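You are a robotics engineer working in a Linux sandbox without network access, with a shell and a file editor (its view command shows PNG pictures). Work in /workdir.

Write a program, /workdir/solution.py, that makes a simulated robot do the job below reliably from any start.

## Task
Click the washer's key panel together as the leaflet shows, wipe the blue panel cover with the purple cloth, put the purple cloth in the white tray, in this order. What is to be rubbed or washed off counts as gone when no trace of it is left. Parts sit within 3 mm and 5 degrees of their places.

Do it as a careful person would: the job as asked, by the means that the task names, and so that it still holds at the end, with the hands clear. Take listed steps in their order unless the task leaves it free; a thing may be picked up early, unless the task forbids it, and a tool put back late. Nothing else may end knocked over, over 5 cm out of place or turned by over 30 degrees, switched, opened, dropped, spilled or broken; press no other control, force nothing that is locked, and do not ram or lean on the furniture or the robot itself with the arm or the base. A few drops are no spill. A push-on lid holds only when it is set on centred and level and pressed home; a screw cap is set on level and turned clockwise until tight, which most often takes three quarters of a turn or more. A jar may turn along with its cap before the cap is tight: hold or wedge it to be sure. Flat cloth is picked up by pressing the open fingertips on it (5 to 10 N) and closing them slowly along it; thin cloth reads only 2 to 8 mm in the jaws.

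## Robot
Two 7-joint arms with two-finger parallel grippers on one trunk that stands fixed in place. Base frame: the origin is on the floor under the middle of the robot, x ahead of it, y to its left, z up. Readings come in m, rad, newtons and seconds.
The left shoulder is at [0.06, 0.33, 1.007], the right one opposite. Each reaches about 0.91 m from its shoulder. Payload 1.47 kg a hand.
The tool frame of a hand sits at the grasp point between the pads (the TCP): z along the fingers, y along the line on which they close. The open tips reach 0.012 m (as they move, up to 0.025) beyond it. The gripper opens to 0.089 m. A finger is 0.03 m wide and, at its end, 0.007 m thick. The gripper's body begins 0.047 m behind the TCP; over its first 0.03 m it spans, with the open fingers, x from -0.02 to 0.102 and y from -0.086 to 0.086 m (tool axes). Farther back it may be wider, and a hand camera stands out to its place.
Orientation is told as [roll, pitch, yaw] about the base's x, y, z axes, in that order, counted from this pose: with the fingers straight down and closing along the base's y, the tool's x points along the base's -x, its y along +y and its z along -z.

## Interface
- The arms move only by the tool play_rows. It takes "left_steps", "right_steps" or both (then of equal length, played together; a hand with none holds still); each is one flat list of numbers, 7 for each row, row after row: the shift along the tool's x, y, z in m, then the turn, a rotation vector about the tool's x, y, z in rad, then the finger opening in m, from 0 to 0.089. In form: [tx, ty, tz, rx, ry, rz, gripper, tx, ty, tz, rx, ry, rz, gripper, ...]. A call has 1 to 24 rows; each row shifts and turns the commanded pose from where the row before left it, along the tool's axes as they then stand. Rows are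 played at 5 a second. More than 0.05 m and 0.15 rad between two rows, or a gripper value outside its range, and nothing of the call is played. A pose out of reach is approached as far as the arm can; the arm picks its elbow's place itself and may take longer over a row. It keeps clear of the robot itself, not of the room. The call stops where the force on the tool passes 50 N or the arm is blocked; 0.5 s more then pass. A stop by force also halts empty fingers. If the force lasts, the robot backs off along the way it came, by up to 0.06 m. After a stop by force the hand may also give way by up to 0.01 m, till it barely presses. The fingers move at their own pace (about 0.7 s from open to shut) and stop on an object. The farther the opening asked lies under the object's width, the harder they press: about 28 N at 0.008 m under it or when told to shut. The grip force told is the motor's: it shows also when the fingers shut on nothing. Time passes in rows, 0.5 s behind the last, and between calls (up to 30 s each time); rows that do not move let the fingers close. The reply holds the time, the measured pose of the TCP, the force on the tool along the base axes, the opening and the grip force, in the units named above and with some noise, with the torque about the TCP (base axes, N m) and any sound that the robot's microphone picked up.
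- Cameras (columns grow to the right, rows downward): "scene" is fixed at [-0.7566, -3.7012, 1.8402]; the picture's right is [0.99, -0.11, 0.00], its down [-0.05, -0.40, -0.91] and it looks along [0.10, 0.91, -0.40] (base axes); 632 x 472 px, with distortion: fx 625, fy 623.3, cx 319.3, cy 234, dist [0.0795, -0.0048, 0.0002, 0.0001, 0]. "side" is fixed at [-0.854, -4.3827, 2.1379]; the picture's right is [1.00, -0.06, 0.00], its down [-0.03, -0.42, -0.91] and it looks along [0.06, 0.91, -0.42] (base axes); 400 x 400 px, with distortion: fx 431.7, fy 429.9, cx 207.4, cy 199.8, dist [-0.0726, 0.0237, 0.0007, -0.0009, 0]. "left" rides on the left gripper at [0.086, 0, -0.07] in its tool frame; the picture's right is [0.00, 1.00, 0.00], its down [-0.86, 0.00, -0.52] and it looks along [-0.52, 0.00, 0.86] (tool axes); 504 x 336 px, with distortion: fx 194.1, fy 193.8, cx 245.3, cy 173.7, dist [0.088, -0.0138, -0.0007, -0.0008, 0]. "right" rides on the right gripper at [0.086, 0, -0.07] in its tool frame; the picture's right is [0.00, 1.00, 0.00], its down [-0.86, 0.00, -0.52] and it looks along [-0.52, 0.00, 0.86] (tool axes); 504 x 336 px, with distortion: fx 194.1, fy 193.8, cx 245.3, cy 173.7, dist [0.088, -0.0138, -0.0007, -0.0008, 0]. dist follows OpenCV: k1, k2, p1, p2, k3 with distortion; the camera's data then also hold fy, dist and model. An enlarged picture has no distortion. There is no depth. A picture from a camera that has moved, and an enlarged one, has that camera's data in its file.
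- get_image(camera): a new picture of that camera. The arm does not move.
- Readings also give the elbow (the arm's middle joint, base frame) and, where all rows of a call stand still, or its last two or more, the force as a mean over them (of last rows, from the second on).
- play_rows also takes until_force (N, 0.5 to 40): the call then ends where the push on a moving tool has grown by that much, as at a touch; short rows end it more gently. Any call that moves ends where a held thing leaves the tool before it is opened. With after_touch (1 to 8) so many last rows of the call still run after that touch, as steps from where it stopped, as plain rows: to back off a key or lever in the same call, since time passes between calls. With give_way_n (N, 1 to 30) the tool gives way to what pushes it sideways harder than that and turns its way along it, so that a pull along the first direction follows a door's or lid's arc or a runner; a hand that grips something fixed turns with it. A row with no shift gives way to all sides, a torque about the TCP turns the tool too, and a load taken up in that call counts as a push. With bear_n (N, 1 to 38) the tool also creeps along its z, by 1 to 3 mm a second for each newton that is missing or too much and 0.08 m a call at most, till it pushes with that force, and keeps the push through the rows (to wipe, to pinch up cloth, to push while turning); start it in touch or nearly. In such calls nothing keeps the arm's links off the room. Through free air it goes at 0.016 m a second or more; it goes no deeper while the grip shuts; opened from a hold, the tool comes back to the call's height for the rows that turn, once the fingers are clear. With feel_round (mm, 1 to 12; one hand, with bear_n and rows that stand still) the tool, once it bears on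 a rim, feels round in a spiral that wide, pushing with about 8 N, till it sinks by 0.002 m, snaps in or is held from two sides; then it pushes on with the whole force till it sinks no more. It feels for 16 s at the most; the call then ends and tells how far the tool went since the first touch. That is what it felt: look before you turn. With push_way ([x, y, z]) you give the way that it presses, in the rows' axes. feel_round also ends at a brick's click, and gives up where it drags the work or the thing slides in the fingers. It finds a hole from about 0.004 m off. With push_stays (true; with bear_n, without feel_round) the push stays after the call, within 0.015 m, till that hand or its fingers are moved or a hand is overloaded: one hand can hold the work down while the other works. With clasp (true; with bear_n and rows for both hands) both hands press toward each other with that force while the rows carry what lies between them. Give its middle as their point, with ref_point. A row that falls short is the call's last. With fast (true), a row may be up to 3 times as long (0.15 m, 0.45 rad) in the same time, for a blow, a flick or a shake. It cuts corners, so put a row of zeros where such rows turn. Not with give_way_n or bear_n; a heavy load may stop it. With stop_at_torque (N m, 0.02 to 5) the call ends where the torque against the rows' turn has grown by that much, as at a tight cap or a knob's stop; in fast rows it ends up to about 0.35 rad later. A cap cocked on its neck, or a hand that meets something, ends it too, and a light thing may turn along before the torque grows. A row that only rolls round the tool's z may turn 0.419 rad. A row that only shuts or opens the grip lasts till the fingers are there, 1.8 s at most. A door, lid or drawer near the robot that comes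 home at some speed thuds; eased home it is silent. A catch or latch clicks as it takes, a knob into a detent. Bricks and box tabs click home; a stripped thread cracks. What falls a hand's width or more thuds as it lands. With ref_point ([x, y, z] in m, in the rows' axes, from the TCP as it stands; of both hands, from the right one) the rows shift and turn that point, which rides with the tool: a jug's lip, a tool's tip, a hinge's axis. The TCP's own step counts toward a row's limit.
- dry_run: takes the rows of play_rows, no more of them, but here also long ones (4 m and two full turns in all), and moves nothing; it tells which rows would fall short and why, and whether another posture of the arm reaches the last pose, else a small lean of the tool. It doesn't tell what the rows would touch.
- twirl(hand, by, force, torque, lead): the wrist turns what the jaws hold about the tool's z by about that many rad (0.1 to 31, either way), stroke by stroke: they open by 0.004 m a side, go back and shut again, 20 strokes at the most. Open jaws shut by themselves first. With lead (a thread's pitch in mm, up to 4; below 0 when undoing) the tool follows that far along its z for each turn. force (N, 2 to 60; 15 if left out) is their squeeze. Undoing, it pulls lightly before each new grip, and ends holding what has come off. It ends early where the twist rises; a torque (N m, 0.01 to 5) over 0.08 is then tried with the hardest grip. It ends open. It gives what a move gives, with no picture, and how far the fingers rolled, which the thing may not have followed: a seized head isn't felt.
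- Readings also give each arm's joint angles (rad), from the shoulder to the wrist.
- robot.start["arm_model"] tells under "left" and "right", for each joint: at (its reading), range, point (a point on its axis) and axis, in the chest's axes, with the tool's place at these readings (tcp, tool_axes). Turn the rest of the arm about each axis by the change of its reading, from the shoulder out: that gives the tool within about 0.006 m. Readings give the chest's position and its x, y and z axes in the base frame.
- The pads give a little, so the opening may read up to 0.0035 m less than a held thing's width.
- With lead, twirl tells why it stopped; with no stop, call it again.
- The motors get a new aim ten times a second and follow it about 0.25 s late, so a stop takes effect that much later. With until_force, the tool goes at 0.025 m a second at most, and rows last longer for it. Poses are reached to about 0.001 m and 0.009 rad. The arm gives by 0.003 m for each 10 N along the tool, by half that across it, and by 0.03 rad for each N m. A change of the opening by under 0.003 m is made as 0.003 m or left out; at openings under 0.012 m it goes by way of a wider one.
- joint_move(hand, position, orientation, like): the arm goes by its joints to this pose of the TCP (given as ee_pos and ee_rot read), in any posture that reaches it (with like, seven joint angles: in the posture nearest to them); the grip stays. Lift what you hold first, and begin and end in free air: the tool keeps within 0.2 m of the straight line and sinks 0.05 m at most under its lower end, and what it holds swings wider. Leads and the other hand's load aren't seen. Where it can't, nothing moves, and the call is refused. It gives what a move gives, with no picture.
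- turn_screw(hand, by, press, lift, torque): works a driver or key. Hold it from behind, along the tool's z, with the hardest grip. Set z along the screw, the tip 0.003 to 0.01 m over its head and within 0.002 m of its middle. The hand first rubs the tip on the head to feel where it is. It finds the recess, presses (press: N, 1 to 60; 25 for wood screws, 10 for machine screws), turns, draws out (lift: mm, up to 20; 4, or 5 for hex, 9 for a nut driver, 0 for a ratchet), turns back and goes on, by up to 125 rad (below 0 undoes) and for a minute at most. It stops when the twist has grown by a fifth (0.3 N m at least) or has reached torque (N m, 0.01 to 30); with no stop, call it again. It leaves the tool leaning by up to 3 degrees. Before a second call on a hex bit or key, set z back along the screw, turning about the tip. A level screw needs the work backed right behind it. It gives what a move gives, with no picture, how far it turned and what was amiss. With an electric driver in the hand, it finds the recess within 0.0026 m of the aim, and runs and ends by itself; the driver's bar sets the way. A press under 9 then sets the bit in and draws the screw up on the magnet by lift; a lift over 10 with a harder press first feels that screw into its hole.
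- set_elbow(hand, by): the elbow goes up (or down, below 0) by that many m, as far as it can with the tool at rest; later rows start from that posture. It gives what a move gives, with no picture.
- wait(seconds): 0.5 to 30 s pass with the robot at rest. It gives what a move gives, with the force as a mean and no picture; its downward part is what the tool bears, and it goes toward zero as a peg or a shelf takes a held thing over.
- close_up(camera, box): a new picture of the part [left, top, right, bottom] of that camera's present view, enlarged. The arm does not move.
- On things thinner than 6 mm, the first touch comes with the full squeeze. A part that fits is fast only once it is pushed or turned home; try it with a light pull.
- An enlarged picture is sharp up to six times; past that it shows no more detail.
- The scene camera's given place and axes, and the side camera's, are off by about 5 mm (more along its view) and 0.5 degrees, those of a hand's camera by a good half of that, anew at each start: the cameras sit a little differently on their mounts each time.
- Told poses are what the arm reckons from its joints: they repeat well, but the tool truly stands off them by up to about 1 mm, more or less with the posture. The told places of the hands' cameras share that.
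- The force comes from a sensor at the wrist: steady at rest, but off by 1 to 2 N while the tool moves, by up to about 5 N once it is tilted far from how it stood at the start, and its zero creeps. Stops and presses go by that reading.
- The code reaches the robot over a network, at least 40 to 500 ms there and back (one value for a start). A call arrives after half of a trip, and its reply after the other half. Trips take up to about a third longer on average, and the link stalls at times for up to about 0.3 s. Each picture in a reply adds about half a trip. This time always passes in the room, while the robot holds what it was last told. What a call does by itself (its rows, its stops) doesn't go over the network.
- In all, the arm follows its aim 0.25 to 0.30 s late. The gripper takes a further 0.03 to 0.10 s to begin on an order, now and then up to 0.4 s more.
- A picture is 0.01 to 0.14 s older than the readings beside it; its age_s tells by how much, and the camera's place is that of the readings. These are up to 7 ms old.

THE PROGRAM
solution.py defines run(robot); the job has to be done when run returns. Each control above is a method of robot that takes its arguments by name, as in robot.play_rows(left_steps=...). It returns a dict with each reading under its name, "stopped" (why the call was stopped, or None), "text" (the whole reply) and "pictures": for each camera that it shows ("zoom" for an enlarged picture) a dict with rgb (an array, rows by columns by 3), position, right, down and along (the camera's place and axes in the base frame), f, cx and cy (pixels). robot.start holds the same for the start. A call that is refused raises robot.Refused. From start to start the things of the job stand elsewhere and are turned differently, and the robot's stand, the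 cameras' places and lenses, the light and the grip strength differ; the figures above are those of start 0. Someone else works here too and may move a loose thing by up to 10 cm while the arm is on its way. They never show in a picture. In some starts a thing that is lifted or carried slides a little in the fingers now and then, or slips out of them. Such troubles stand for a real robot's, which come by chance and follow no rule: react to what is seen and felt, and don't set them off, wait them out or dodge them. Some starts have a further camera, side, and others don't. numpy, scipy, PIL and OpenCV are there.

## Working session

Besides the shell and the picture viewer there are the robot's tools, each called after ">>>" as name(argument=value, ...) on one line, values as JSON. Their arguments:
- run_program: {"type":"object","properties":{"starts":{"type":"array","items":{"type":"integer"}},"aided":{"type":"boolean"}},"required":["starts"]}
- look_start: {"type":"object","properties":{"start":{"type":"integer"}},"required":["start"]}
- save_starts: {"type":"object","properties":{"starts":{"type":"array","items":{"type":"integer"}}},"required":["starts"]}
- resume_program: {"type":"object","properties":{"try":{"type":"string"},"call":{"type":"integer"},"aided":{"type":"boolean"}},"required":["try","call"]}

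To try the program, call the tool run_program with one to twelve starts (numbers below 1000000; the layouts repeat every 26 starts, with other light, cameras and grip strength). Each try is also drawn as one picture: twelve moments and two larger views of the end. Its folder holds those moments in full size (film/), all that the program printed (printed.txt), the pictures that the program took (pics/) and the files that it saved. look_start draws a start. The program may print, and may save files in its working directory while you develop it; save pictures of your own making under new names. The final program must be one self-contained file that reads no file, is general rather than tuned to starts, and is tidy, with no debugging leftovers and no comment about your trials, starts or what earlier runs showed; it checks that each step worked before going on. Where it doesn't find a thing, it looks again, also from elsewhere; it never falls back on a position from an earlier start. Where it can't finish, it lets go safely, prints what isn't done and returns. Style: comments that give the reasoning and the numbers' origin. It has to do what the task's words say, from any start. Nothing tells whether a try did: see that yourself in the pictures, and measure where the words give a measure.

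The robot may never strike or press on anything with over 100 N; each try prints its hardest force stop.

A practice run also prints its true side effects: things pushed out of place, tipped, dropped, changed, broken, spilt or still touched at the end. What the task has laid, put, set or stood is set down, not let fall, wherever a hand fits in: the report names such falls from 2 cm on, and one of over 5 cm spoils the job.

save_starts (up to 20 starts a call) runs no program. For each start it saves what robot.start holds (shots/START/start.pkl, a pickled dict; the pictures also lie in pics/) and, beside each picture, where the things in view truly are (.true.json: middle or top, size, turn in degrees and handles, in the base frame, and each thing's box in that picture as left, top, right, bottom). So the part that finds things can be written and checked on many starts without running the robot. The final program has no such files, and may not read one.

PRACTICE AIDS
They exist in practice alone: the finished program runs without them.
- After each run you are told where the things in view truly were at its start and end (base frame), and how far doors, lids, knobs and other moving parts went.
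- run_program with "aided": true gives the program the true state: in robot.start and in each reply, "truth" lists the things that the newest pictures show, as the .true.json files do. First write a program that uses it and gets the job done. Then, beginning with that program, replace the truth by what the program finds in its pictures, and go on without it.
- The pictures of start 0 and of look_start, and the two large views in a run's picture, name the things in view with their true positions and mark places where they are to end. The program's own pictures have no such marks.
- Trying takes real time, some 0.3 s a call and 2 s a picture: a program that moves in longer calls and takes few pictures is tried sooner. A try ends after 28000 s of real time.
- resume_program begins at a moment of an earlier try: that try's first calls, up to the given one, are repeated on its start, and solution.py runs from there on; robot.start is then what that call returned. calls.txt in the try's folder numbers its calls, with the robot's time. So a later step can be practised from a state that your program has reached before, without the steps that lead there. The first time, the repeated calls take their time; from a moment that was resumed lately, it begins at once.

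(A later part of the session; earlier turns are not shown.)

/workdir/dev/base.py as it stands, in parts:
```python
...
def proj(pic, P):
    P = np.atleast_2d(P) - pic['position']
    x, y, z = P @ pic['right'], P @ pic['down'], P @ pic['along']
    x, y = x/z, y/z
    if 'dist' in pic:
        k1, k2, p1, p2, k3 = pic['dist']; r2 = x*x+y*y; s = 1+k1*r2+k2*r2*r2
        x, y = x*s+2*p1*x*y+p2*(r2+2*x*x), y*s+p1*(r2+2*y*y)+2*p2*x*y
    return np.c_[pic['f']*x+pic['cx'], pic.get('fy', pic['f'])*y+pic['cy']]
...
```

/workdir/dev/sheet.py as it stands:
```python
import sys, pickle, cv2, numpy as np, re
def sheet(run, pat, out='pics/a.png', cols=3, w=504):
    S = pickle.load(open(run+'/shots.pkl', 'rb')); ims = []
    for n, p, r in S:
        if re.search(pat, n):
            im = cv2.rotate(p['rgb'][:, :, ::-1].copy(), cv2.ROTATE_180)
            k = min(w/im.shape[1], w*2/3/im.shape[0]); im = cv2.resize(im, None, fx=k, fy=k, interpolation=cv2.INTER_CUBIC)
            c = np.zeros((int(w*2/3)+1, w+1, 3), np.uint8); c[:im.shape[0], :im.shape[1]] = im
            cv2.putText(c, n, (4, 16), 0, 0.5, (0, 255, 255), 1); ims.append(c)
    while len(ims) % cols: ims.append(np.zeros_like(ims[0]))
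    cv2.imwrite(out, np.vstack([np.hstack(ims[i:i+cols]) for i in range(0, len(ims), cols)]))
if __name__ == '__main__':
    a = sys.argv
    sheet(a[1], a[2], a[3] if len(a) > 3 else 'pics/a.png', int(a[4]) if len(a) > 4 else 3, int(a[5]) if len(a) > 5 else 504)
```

>>> run_program(starts=[0], aided=true)

```text
start 0: the program ran to its end; ended at 34 s after 59 calls; force stops 0; side effects: none; picture: runs/005_start0/film.png
truly, at the start (base frame, m): green circuit board middle [0.65, 0.037, 0.747], turned -90.0 degrees; black display block middle [0.75, -0.282, 0.746], turned -55.0 degrees; blue panel cover middle [0.563, 0.092, 0.747], turned -85.0 degrees; silver key cap middle [0.556, -0.198, 0.75], turned -162.0 degrees; silver key cap middle [0.704, -0.192, 0.75], turned -167.0 degrees; silver key cap middle [0.62, -0.249, 0.75], turned -166.0 degrees; silver key cap middle [0.575, -0.248, 0.75], turned -175.0 degrees; red key cap middle [0.644, -0.185, 0.75], turned 168.0 degrees; green key cap middle [0.645, -0.314, 0.75], turned 165.0 degrees; purple cloth middle [0.62, 0.382, 0.743], its own corners [[0.529, 0.426, 0.742], [0.531, 0.425, 0.745], [0.71, 0.421, 0.745], [0.708, 0.424, 0.742]], 56% lying open; panel tray top [0.86, 0.385, 0.744], turned -90.0 degrees
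truly, at the end (base frame, m): green circuit board middle [0.65, 0.037, 0.747], turned -90.0 degrees; black display block middle [0.75, -0.282, 0.746], turned -55.0 degrees; blue panel cover middle [0.563, 0.092, 0.747], turned -85.0 degrees; silver key cap middle [0.556, -0.198, 0.75], turned -162.0 degrees; silver key cap middle [0.704, -0.192, 0.75], turned -167.0 degrees; silver key cap middle [0.62, -0.249, 0.75], turned -166.0 degrees; silver key cap middle [0.575, -0.248, 0.75], turned -175.0 degrees; red key cap middle [0.644, -0.185, 0.75], turned 168.0 degrees; green key cap middle [0.645, -0.314, 0.75], turned 165.0 degrees; purple cloth middle [0.62, 0.382, 0.743], its own corners [[0.529, 0.426, 0.742], [0.531, 0.425, 0.745], [0.71, 0.421, 0.745], [0.708, 0.424, 0.742]], 56% lying open; panel tray top [0.86, 0.385, 0.744], turned -90.0 degrees; white tray middle [0.86, 0.385, 0.755], turned -90.0 degrees; beige panel shell middle [0.76, 0.05, 0.764], turned -90.0 degrees
```

```bash
cd /workdir; python3 dev/sheet.py runs/005_start0 'leaf_' pics/a.png; python3 dev/sheet.py runs/005_start0 '^(caps|disp|lowR)' pics/b.png
```

```text
(no output)
```

View /workdir/pics/a.png

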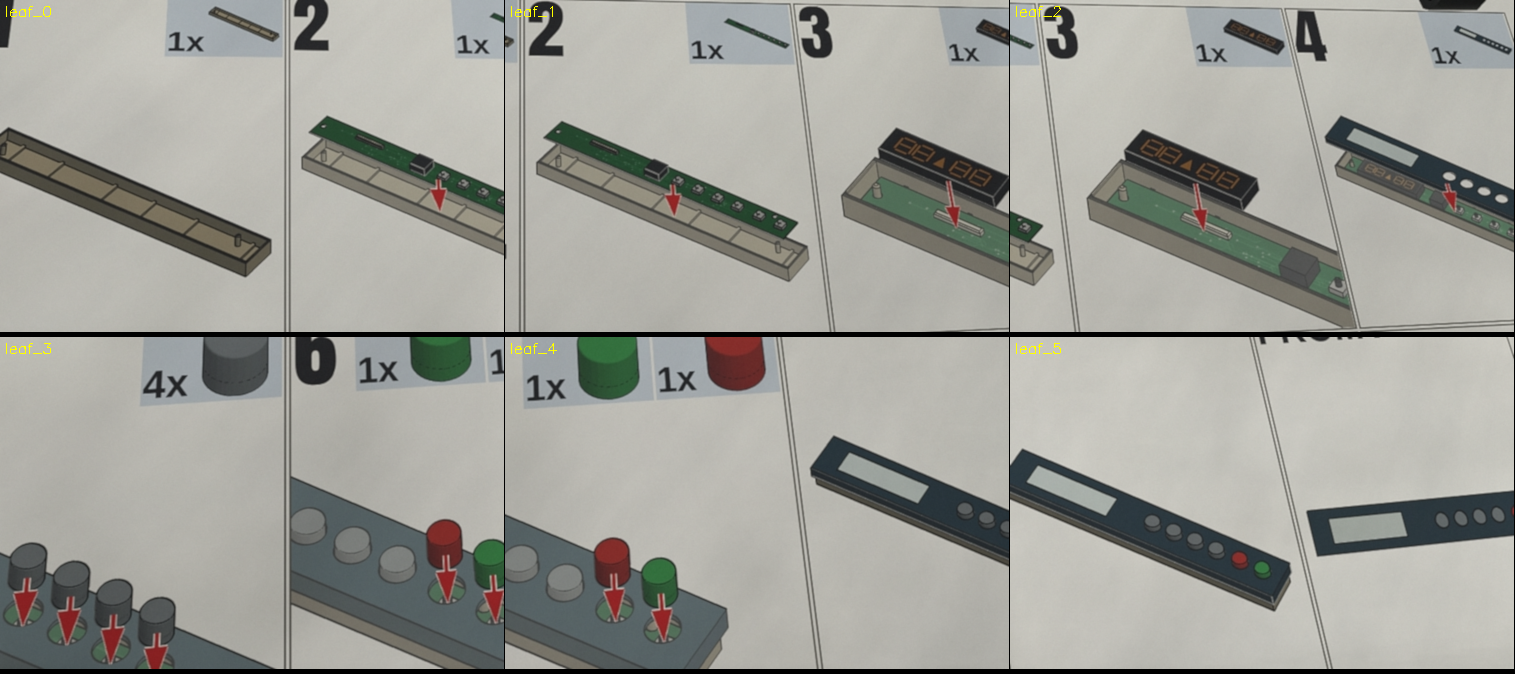

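View /workdir/pics/b.png

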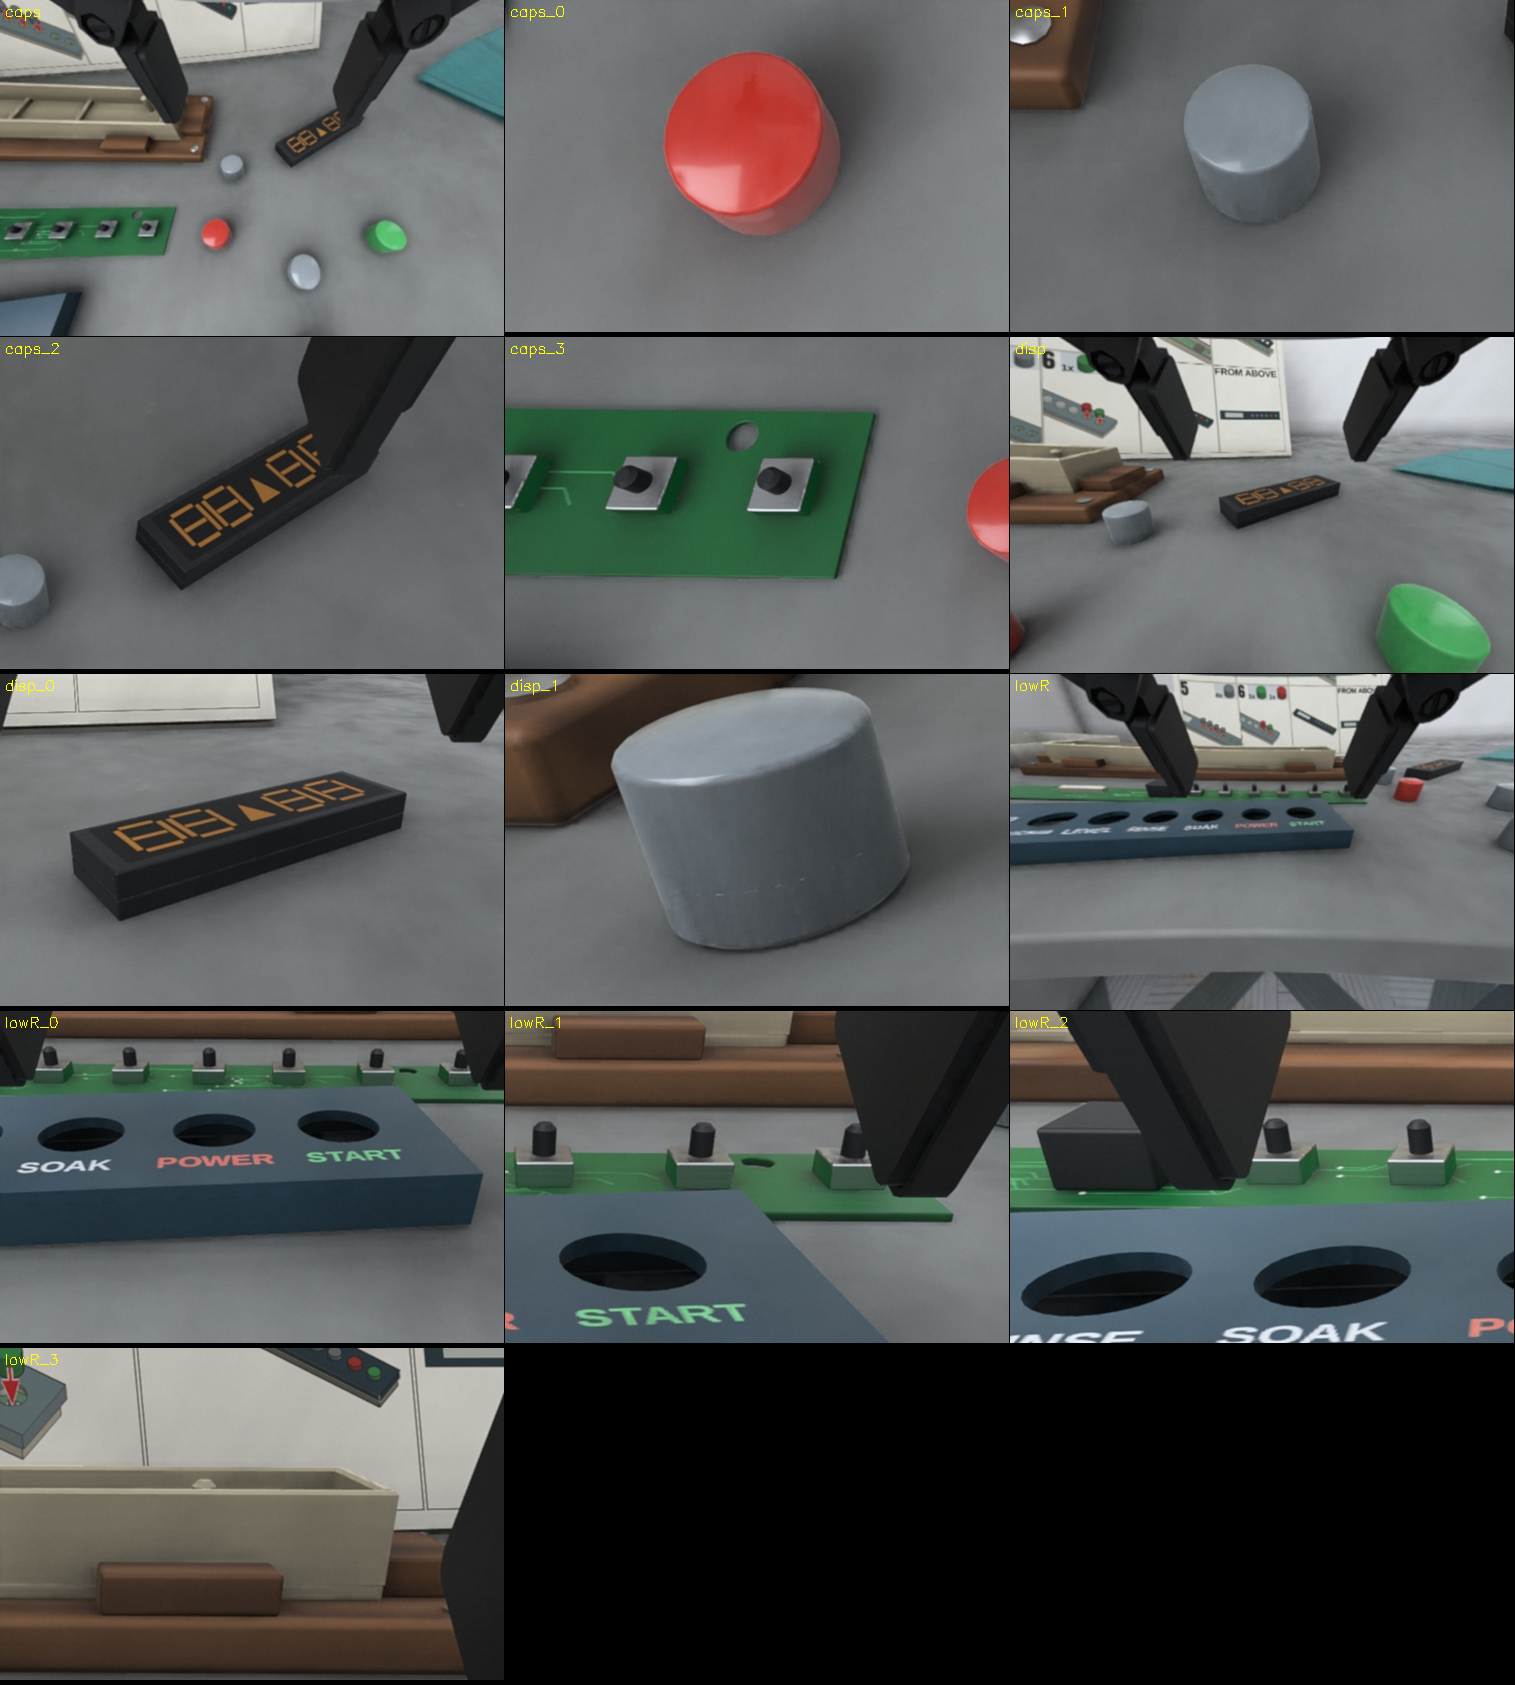

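```bash
cd /workdir; python3 dev/sheet.py runs/005_start0 '^(shR|shL|bdL)_' pics/a.png;  python3 dev/sheet.py runs/005_start0 '^(cv._|cloth)' pics/b.png
```

```text
(no output)
```

View /workdir/pics/a.png

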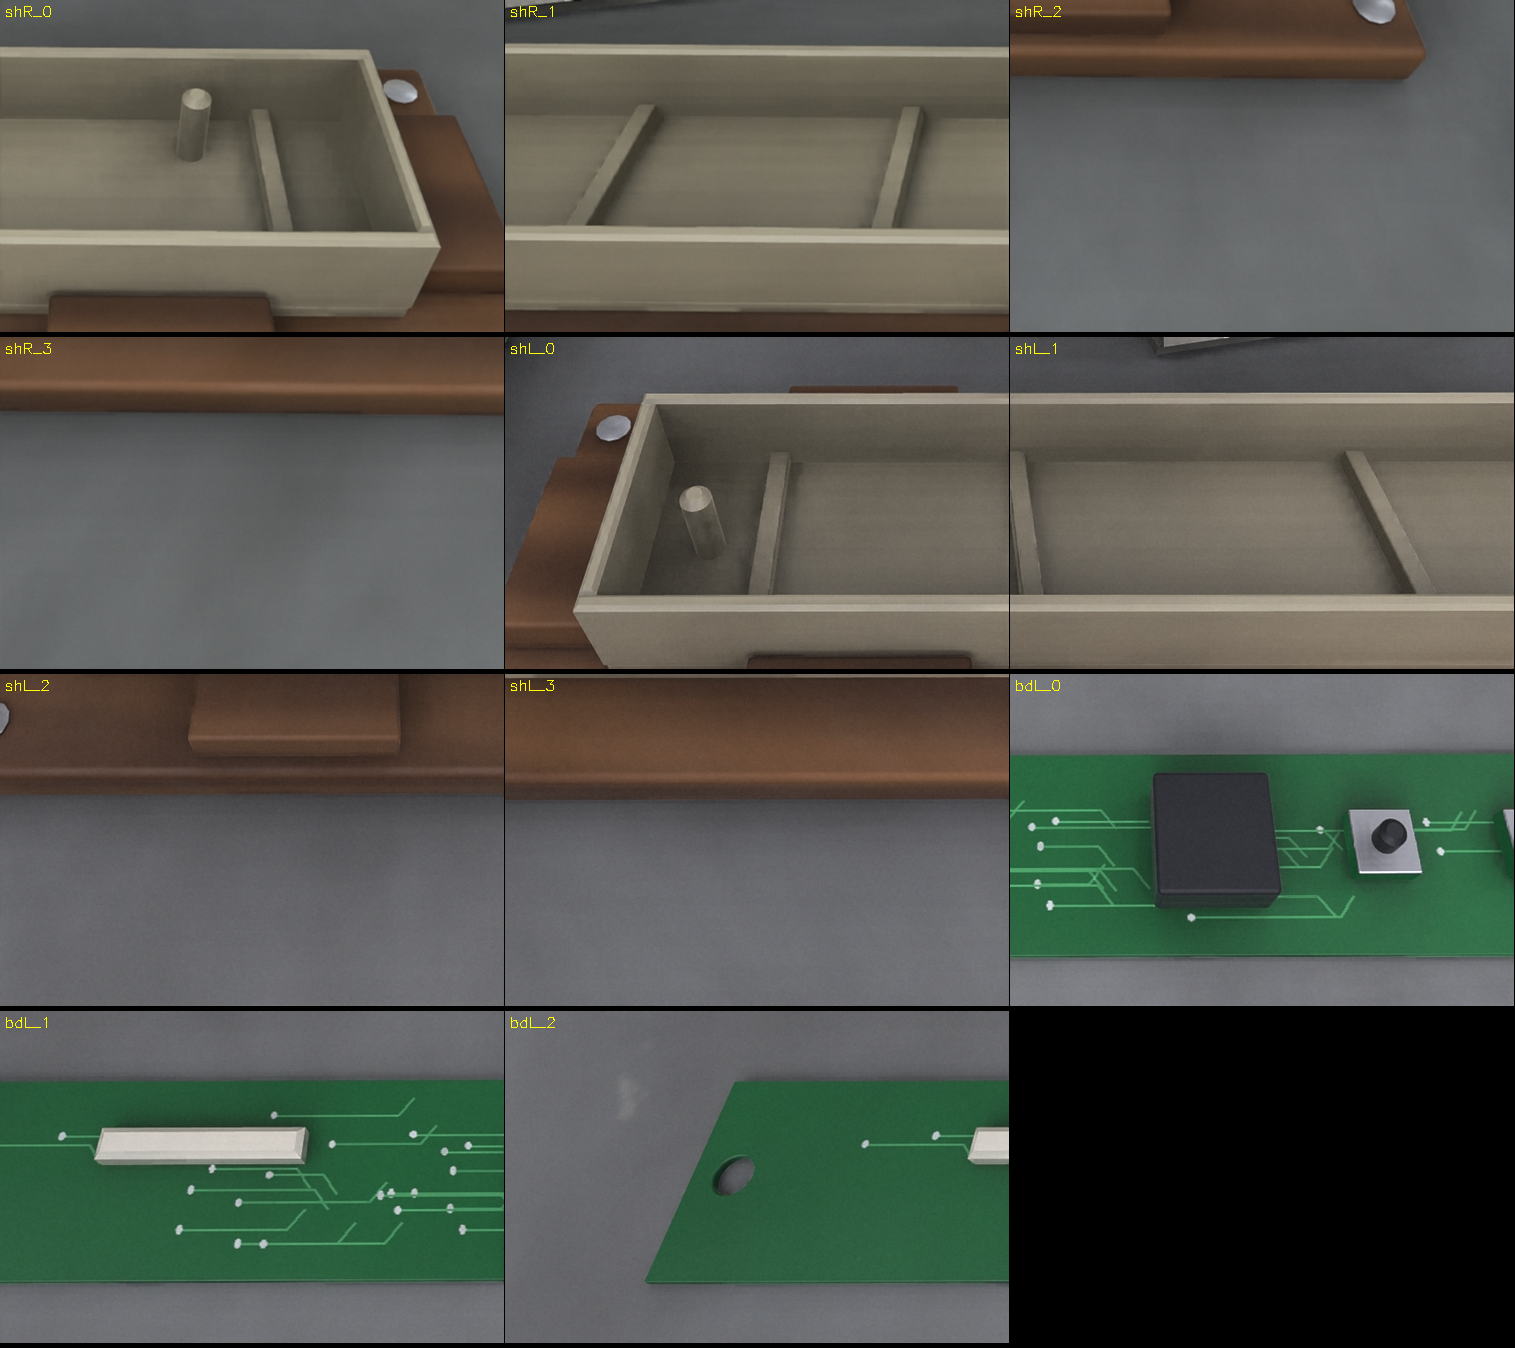

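View /workdir/pics/b.png

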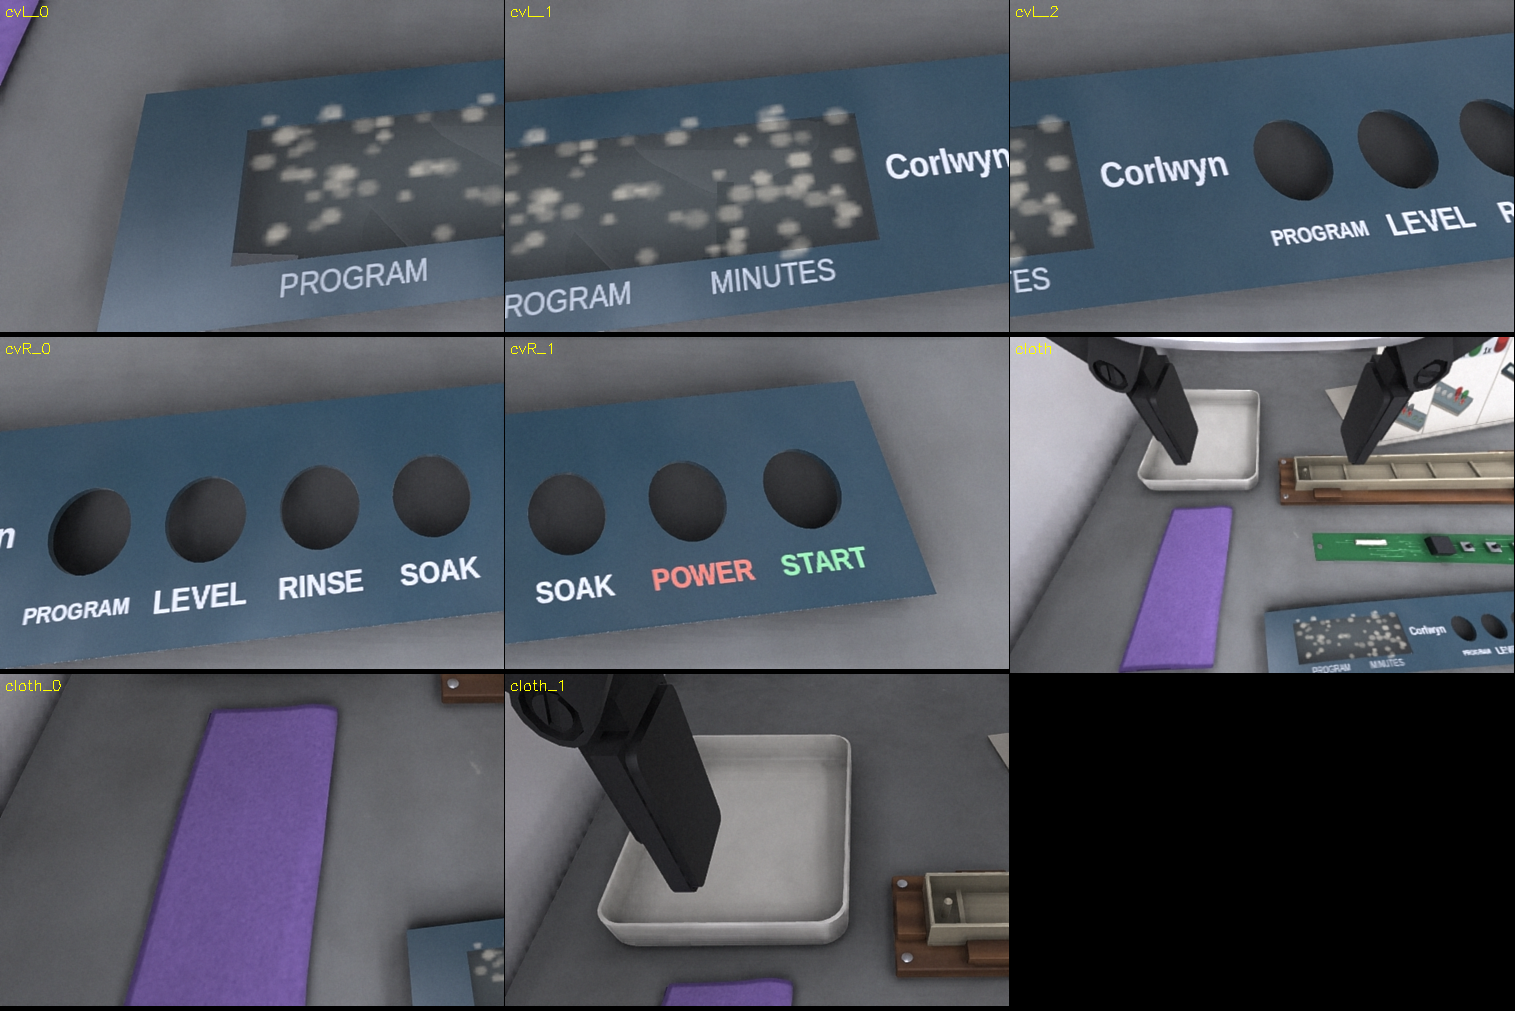

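```bash
cd /workdir; cat > dev/ortho.py <<'EOF'
import sys, pickle, cv2, numpy as np
sys.path.insert(0,'dev')
from base import proj
def ortho(pics, c, yaw, z, half_u, half_v, res=0.0002):
    "u along the part (to the right = base -y at yaw -90), v up = away from the robot"
    us = np.arange(-half_u, half_u, res)+res/2; vs = -(np.arange(-half_v, half_v, res)+res/2)
    U, V = np.meshgrid(us, vs); a = np.radians(yaw)
    P = np.stack([c[0]+U*np.cos(a)-V*np.sin(a), c[1]+U*np.sin(a)+V*np.cos(a), np.full_like(U, z)], -1)
    out = np.zeros(U.shape+(3,), np.uint8)
    for p in pics:
        uv = proj(p, P.reshape(-1, 3)).reshape(U.shape+(2,)).astype(np.float32)
        h, w = p['rgb'].shape[:2]
        ok = (uv[..., 0] > 0) & (uv[..., 0] < w-1) & (uv[..., 1] > 0) & (uv[..., 1] < h-1) & ((P-p['position']) @ p['along'] > 0)
        im = cv2.remap(p['rgb'], uv[..., 0], uv[..., 1], cv2.INTER_CUBIC); out[ok] = im[ok]
    return out
def grid(im, half_u, half_v, res, u0=0, step=0.01):
    im = im[:, :, ::-1].copy()
    for k in range(-40, 41):
        x = int(round((k*step-u0+half_u)/res))
        if 0 <= x < im.shape[1]:
            cv2.line(im, (x, 0), (x, 10), (0, 255, 255), 1); cv2.putText(im, str(int(k*step*1000)), (x+2, 20), 0, 0.35, (0, 255, 255), 1)
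        y = int(round((half_v-k*step)/res))
        if 0 <= y < im.shape[0]:
            cv2.line(im, (0, y), (10, y), (0, 255, 255), 1)
    return im
if __name__ == '__main__':
    S = {n: p for n, p, r in pickle.load(open('runs/005_start0/shots.pkl', 'rb'))}
    rows = []
    for names, c, yaw, z in ((['caps', 'bdL', 'bdL_0', 'bdL_1', 'bdL_2', 'caps_3'], (0.65, 0.037), -90, 0.7416),
                      (['cvL_0', 'cvL_1', 'cvL_2', 'cvR_0', 'cvR_1'], (0.563, 0.092), -85, 0.754),
                      (['shR_0', 'shR_1', 'shL_0', 'shL_1'], (0.76, 0.05), -90, 0.776),
                      (['shR_0', 'shR_1', 'shL_0', 'shL_1'], (0.76, 0.05), -90, 0.757)):
        rows.append(grid(ortho([S[n] for n in names], c, yaw, z, 0.2, 0.035), 0.2, 0.035, 0.0002))
    cv2.imwrite('pics/a.png', np.vstack(rows))
EOF
python3 dev/ortho.py
```

```text
(no output)
```

View /workdir/pics/a.png

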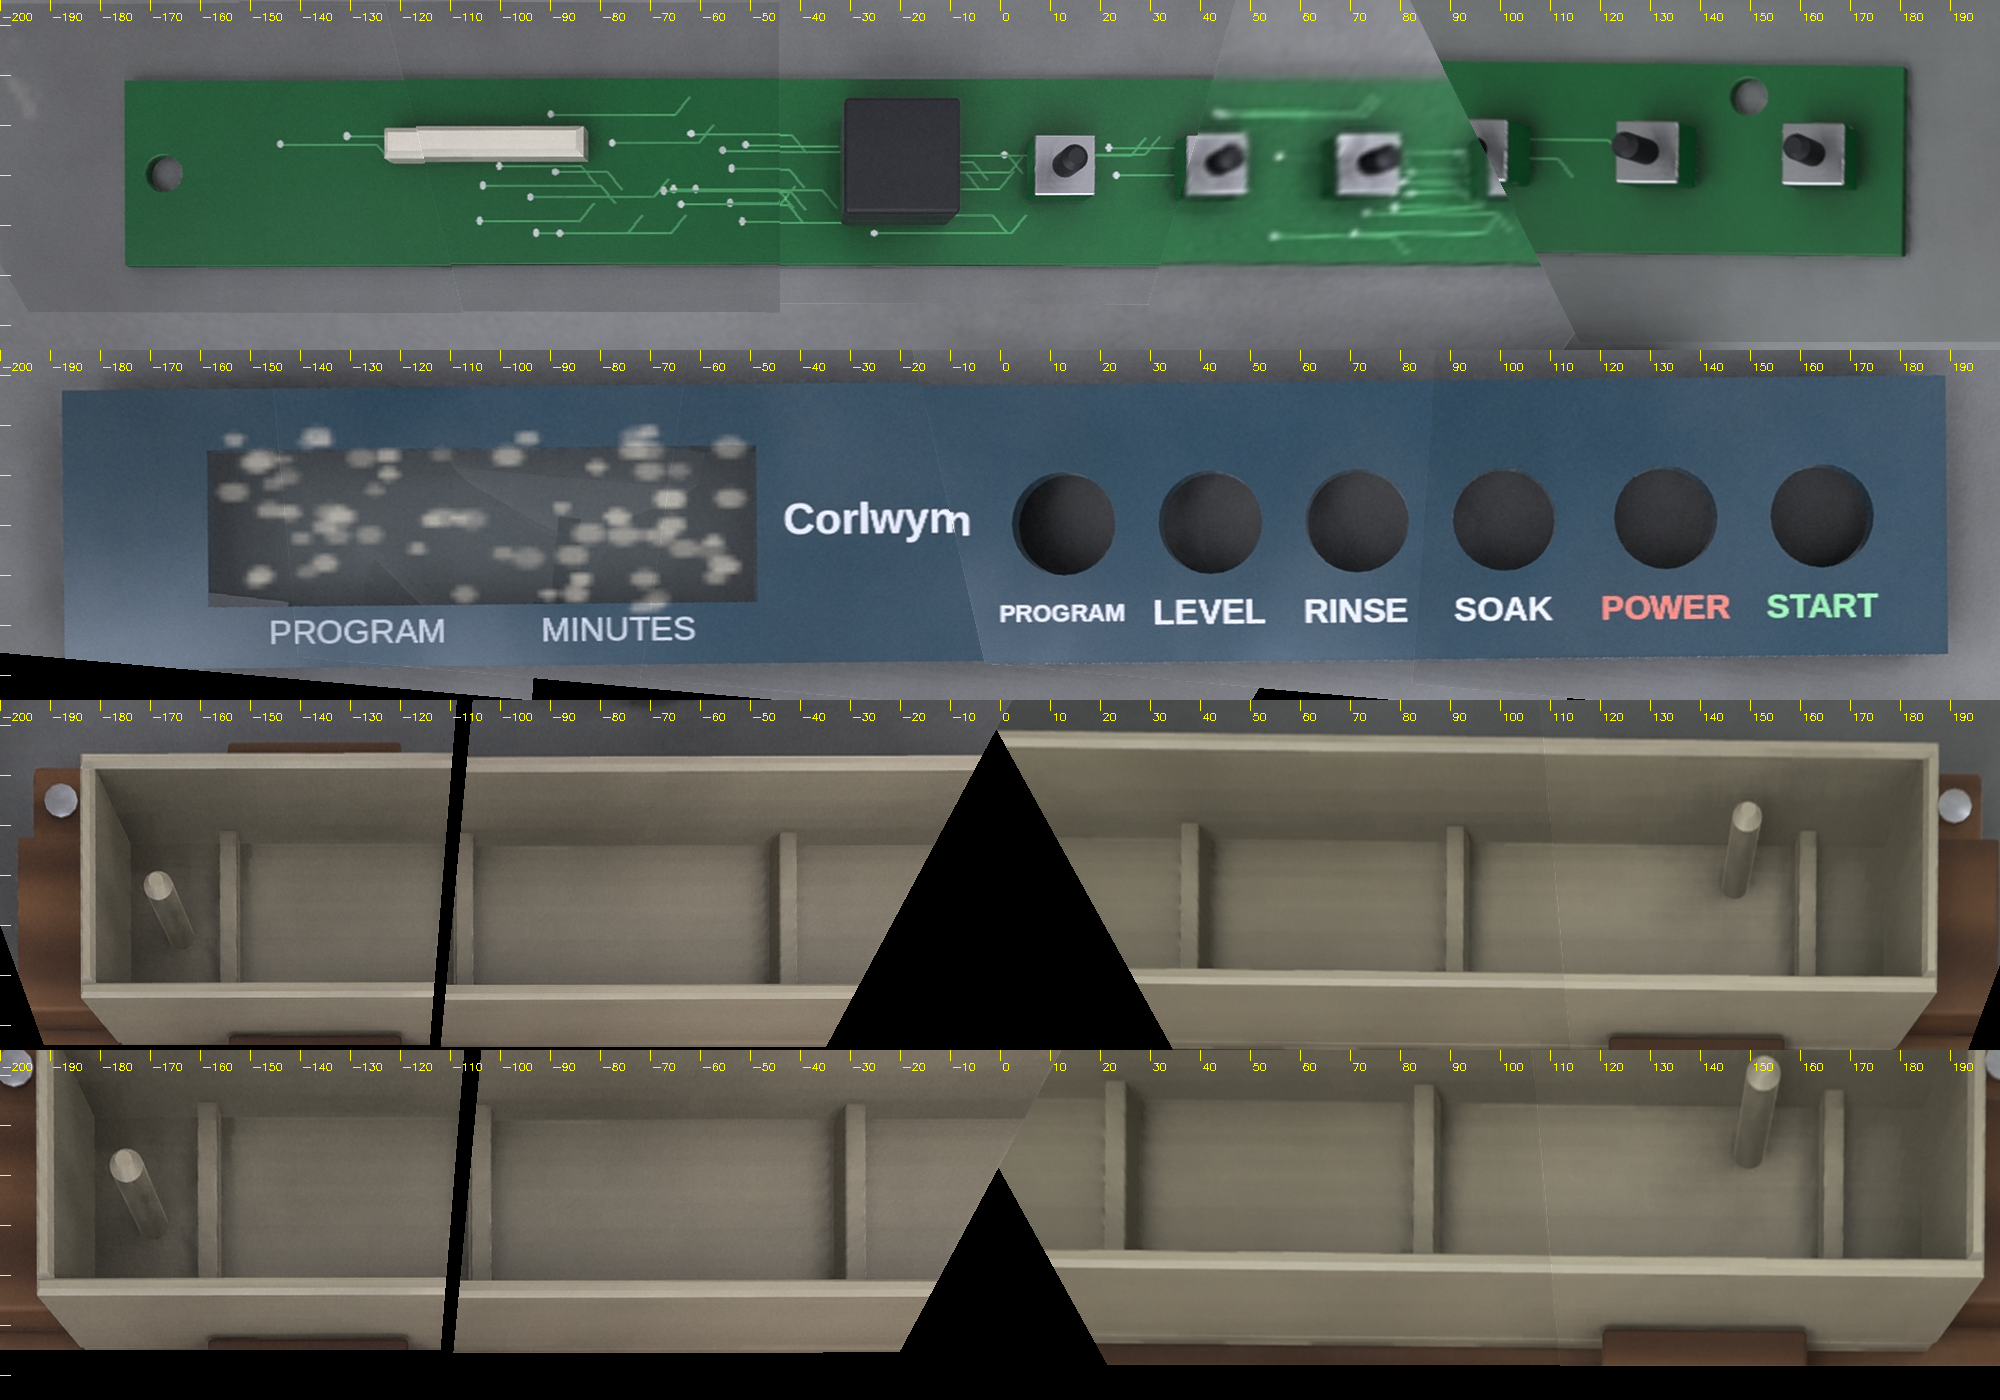

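```bash
cd /workdir; cat > dev/base.py <<'EOF'
import numpy as np, cv2, pickle
from scipy.spatial.transform import Rotation as Rot
D = np.radians
def rv(v): return Rot.from_rotvec(v).as_matrix()
def rz(a): return rv([0, 0, a])
def told_rot(rpy): return Rot.from_euler('xyz', rpy).as_matrix() @ np.diag([-1.0, 1.0, -1.0])
def attitude(heading=0.0, tilt=0.0, side=0.0):
    return rz(heading) @ rv([side, 0, 0]) @ rv([0, -tilt, 0]) @ np.diag([1.0, -1.0, -1.0])
CAM_P = np.array([0.086, 0, -0.07])
CAM_Z = np.array([-0.517, 0, 0.856])
class Arm:
    def __init__(s, robot, side):
        s.r, s.side = robot, side
        s.last = robot.start; s.sync(); s.g = 0.089
        if robot.start[side+'_finger_gap'] < 0.085: s.g = robot.start[side+'_finger_gap']
    def sync(s):
        s.p = np.array(s.last[s.side+'_ee_pos']); s.R = told_rot(s.last[s.side+'_ee_rot'])
    def rows(s, p, R, g, step=0.045, ang=0.14):
        p = np.array(p, float)
        r = Rot.from_matrix(s.R.T @ R).as_rotvec()
        n = int(max(1, np.ceil(np.linalg.norm(p-s.p)/step), np.ceil(np.linalg.norm(r)/ang)))
        out = []; Rc = s.R
        for i in range(n):
            out.append(list(Rc.T @ (p-s.p)/n) + list(r/n) + [g])
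            Rc = Rc @ rv(r/n)
        return out
    def play(s, rows, **k):
        s.last = s.r.play_rows(**{s.side+'_steps': [float(v) for r in rows for v in r]}, **k); s.sync()
        return s.last
    def go(s, p=None, R=None, g=None, step=0.045, **k):
        p = s.p if p is None else p; R = s.R if R is None else R; s.g = s.g if g is None else g
        rows = s.rows(p, R, s.g, step)
        for i in range(0, len(rows), 24):
            s.play(rows[i:i+24], **k)
        e = Rot.from_matrix(s.R.T @ R).as_rotvec()
        if 'reach' in s.last['text'] or s.last['stopped'] or np.linalg.norm(s.p-p) > 0.002: print('!!', s.side, np.round(p, 3), np.round(s.p-p, 4), np.round(e, 3), s.last['stopped'], [l for l in s.last['text'].split('\n') if 'reach' in l])
        return s.last
    def turn_home(s):
        q = s.last[s.side+'_joint angles'][6]
        sg = -np.sign(q) * (1 if s.side == 'right' else -1) * (1 if s.side == 'right' else 1)
        s.play([[0, 0, 0, 0, 0, sg*np.pi/8, s.g]]*8)
    def view(s, target, dist, heading=0.0, tilt=D(31)):
        R = attitude(heading, tilt)
        return s.go(np.array(target) - R @ (CAM_P + dist*CAM_Z), R)
SHOTS = []
def keep(name, pic, last=None):
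    SHOTS.append((name, pic, {k: v for k, v in (last or {}).items() if k != 'pictures'}))
    pickle.dump(SHOTS, open('shots.pkl', 'wb'))
def proj(pic, P):
    P = np.atleast_2d(P) - pic['position']
    x, y, z = P @ pic['right'], P @ pic['down'], P @ pic['along']
    x, y = x/z, y/z
    if 'dist' in pic:
        k1, k2, p1, p2, k3 = pic['dist']; r2 = x*x+y*y; s = 1+k1*r2+k2*r2*r2
        x, y = x*s+2*p1*x*y+p2*(r2+2*x*x), y*s+p1*(r2+2*y*y)+2*p2*x*y
    return np.c_[pic['f']*x+pic['cx'], pic.get('fy', pic['f'])*y+pic['cy']]
def snap(arm, name, targets=(), half=42):
    r = arm.r.get_image(camera=arm.side); pic = r['pictures'][arm.side]; keep(name, pic, dict(r, side=arm.side))
    for i, t in enumerate(targets):
        h = half if len(t) == 3 else t[3]
        u, v = proj(pic, np.array(t[:3]))[0]
        u = np.clip(u, h, 504-h); v = np.clip(v, h*2/3, 336-h*2/3)
        z = arm.r.close_up(camera=arm.side, box=[int(u-h), int(v-h*2/3), int(u+h), int(v+h*2/3)])
        keep(f'{name}_{i}', z['pictures']['zoom'], dict(r, side=arm.side))
    return pic
def truth(robot, name, r=None):
    return [t for t in (r or robot.start)['truth'] if t['name'] == name]
def place(t):
    Rm = rz(D(t['yaw'])); c = np.array([t['centre'][0], t['centre'][1], t['foot_top_z'][0]])
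    return lambda u, v=0, w=0: c + Rm @ np.array([u, v, w])
EOF
cat > dev/ex3.py <<'EOF'
def run(robot):
    R = Arm(robot, 'right'); L = Arm(robot, 'left')
    cv = place(truth(robot, 'blue panel cover')[0]); bd = place(truth(robot, 'green circuit board')[0])
    sh = place({'yaw': -90, 'centre': [0.76, 0.05], 'foot_top_z': [0.752]})
    for a in (L, R):
        print(a.last[a.side+'_joint angles']); a.turn_home(); print(a.last[a.side+'_joint angles'], a.R.round(2))
    R.go([0.42, -0.40, 1.05], attitude())
    for a, park in ((L, [0.42, 0.33, 1.05]), (R, [0.42, -0.40, 1.05])):
        n = a.side[0].upper()
        a.view([0.66, 0.05 if a is L else -0.1, 0.75], 0.36); snap(a, n+'over')
        for k, (h, t, d) in enumerate(((0, 31, 0.2), (-80, 31, 0.2), (80, 31, 0.2), (0, 0, 0.2), (0, 45, 0.2), (-45, 10, 0.28))):
            a.view(cv(0.08, 0, 0.014), d, D(h), D(t)); snap(a, f'{n}cv{k}', [(*cv(0.03, 0, 0.014), 70), (*cv(0.14, 0, 0.014), 70)])
        a.view(cv(-0.1, 0, 0.014), 0.2); snap(a, f'{n}cvw', [(*cv(-0.15, 0, 0.014), 70), (*cv(-0.06, 0, 0.014), 70)])
        for k, u in enumerate((-0.13, 0.0, 0.13)):
            if a is R and u < 0: continue
            a.view(bd(u), 0.17); snap(a, f'{n}bd{k}', [(*bd(u-0.035), 55), (*bd(u+0.035), 55)])
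        a.view(bd(-0.05), 0.17, 0, D(5)); snap(a, f'{n}bd3', [(*bd(-0.107), 55), (*bd(-0.01), 55)])
        for k, u in enumerate((-0.15, 0.0, 0.14)):
            if (a is R and u < 0) or (a is L and u > 0.1): continue
            a.view(sh(u, 0, 0.024), 0.18); snap(a, f'{n}sh{k}', [(*sh(-0.165, 0, 0.024), 50), (*sh(0.16, 0, 0.024), 50)] if u == 0 else [(*sh(u*1.13, 0, 0.024), 50)])
        if a is R:
            t = truth(robot, 'black display block')[0]; dp = place(t)
            a.view(dp(0, 0, 0.012), 0.17); snap(a, 'Rdp0', [(*dp(0, 0, 0.012), 75)])
            a.view([0.62, -0.24, 0.75], 0.25); snap(a, 'Rcaps', [(*c['centre'], 42) for c in truth(robot, 'silver key cap')[:2]+truth(robot, 'red key cap')])
        a.go(park, attitude())
        print(a.last['text'])
EOF
cat dev/base.py dev/ex3.py > solution.py
```

```text
(no output)
```

>>> run_program(starts=[1], aided=true)

```text
start 1: the program ran to its end; ended at 91 s after 115 calls; force stops 0; side effects: none; picture: runs/006_start1/film.png
truly, at the start (base frame, m): green circuit board middle [0.668, 0.113, 0.747], turned -87.0 degrees; black display block middle [0.76, -0.252, 0.746], turned -126.0 degrees; blue panel cover middle [0.572, 0.05, 0.747], turned -86.0 degrees; silver key cap middle [0.624, -0.27, 0.75], turned 175.0 degrees; silver key cap middle [0.661, -0.128, 0.75], turned 178.0 degrees; silver key cap middle [0.546, -0.228, 0.75], turned -179.0 degrees; silver key cap middle [0.671, -0.169, 0.75], turned -159.0 degrees; red key cap middle [0.649, -0.215, 0.75], turned 168.0 degrees; green key cap middle [0.558, -0.283, 0.75], turned 152.0 degrees; purple cloth middle [0.62, 0.382, 0.743], its own corners [[0.53, 0.426, 0.742], [0.531, 0.425, 0.745], [0.71, 0.421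, 0.745], [0.709, 0.424, 0.742]], 56% lying open; panel tray top [0.86, 0.385, 0.744], turned -90.0 degrees; teal t-shirt middle [0.771, -0.689, 0.742], its own corners (two of the hem, then the upper outer ends) [[0.565, -0.887, 0.742], [0.518, -0.557, 0.742], [0.85, -0.424, 0.743], [0.92, -0.923, 0.743]], the middle of its top edge [0.972, -0.661, 0.742], 100% lying open
truly, at the end (base frame, m): green circuit board middle [0.668, 0.113, 0.747], turned -87.0 degrees; black display block middle [0.76, -0.252, 0.746], turned -126.0 degrees; blue panel cover middle [0.572, 0.05, 0.747], turned -86.0 degrees; silver key cap middle [0.624, -0.27, 0.75], turned 175.0 degrees; silver key cap middle [0.661, -0.128, 0.75], turned 178.0 degrees; silver key cap middle [0.546, -0.228, 0.75], turned -179.0 degrees; silver key cap middle [0.671, -0.169, 0.75], turned -159.0 degrees; red key cap middle [0.649, -0.215, 0.75], turned 168.0 degrees; green key cap middle [0.558, -0.283, 0.75], turned 152.0 degrees; purple cloth middle [0.62, 0.382, 0.743], its own corners [[0.53, 0.426, 0.742], [0.531, 0.425, 0.745], [0.71, 0.421, 0.745], [0.709, 0.424, 0.742]], 56% lying open; panel tray top [0.86, 0.385, 0.744], turned -90.0 degrees
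[1.421, -0.775, -0.813, 2.203, -0.536, 1.538, -2.347]
[0.675, -0.483, -0.33, 2.234, -0.155, 1.372, 0.412] [[ 1. -0. -0.]
 [-0. -1.  0.]
 [-0. -0. -1.]]
[-0.211, 0.155, -0.435, 1.806, 0.07, 1.196, 2.475]
[-0.394, 0.143, -0.237, 1.806, 0.035, 1.194, -0.644] [[ 1.  0.  0.]
 [ 0. -1. -0.]
 [ 0.  0. -1.]]
!! left [ 0.598 -0.05   0.931] [-0.0009 -0.002   0.0004] [-0.005  0.002 -0.002] None []
!! left [0.661 0.163 0.815] [-0.0012 -0.0018  0.    ] [ 0.005  0.001 -0.006] None []
time: 45.6
left_ee_pos: [0.42, 0.3308, 1.0491]
left_ee_rot: [0.003, 0.009, 3.138]
left_wrist_force: [-0.1, -0.2, 0.1]
left_torque: [0.04, 0.0, 0.0]
left_finger_gap: 0.0888
left_grasp_force: 0.0
left_joint angles: [0.134, -0.415, -0.113, 2.21, -0.044, 1.337, 0.035]
left_elbow: [-0.009, 0.3451, 1.2959]
right_ee_pos: [0.4203, -0.4001, 1.05]
right_ee_rot: [0.002, 0.001, 3.138]
right_wrist_force: [0.0, -0.1, -0.1]
right_torque: [0.01, 0.01, 0.0]
right_finger_gap: 0.0888
right_grasp_force: 0.0
right_joint angles: [-0.195, -0.382, 0.003, 2.182, 0.0, 1.342, -0.187]
right_elbow: [0.001, -0.318, 1.2979]
left joints allow a turn about the tool's z of: [4.363, -4.363]
chest position: [-0.0001, -0.0002, 1.007]
chest axes: [[1.0, 0.0, 0.0], [0.0, 1.0, 0.0], [0.0, 0.0, 1.0]]
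head pan, tilt: [0.122, 0.822]
!! right [0.631 0.113 0.806] [-0.0019  0.0014  0.001 ] [0.006 0.003 0.001] None []
!! right [0.661 0.163 0.815] [-0.0041 -0.0325 -0.0019] [-0.004 -0.082 -0.   ] None ['right hand out of reach, approached as far as the arm can: row 5 (row 5: the arm is stretched; short by 0.032 m and 0.087 rad)']
time: 91.1
left_ee_pos: [0.4205, 0.3308, 1.0493]
left_ee_rot: [0.0, 0.002, 3.138]
left_wrist_force: [0.2, -0.1, -0.4]
left_torque: [0.01, 0.03, 0.0]
left_finger_gap: 0.0888
left_grasp_force: 0.1
left_joint angles: [0.133, -0.408, -0.11, 2.201, -0.045, 1.346, 0.037]
left_elbow: [-0.0071, 0.3451, 1.2973]
right_ee_pos: [0.4214, -0.4001, 1.0501]
right_ee_rot: [-0.002, 0.0, -3.141]
right_wrist_force: [0.1, 0.2, -0.2]
right_torque: [-0.03, 0.01, 0.0]
right_finger_gap: 0.0888
right_grasp_force: 0.1
right_joint angles: [-0.639, -0.408, 0.367, 2.173, 0.148, 1.356, -0.332]
right_elbow: [0.0141, -0.2719, 1.295]
right joints allow a turn about the tool's z of: [4.538, -2.967]
chest position: [-0.0001, -0.0002, 1.007]
chest axes: [[1.0, 0.0, 0.0], [0.0, 1.0, 0.0], [0.0, 0.0, 1.0]]
head pan, tilt: [0.122, 0.822]
```

```bash
cd /workdir; sed -i 's/im = cv2.rotate(p\[.rgb.\]\[:, :, ::-1\].copy(), cv2.ROTATE_180)/im = p["rgb"][:, :, ::-1].copy(); im = cv2.rotate(im, cv2.ROTATE_180) if p["right"][1] > 0.5 else im/' dev/sheet.py; python3 dev/sheet.py runs/006_start1 '^(Lover|Rover|Lsh1|Lsh1_0|Lsh1_1|Rsh2_0|Rcaps|Rcaps_0|Rdp0_0)$' pics/a.png
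```

```text
(no output)
```

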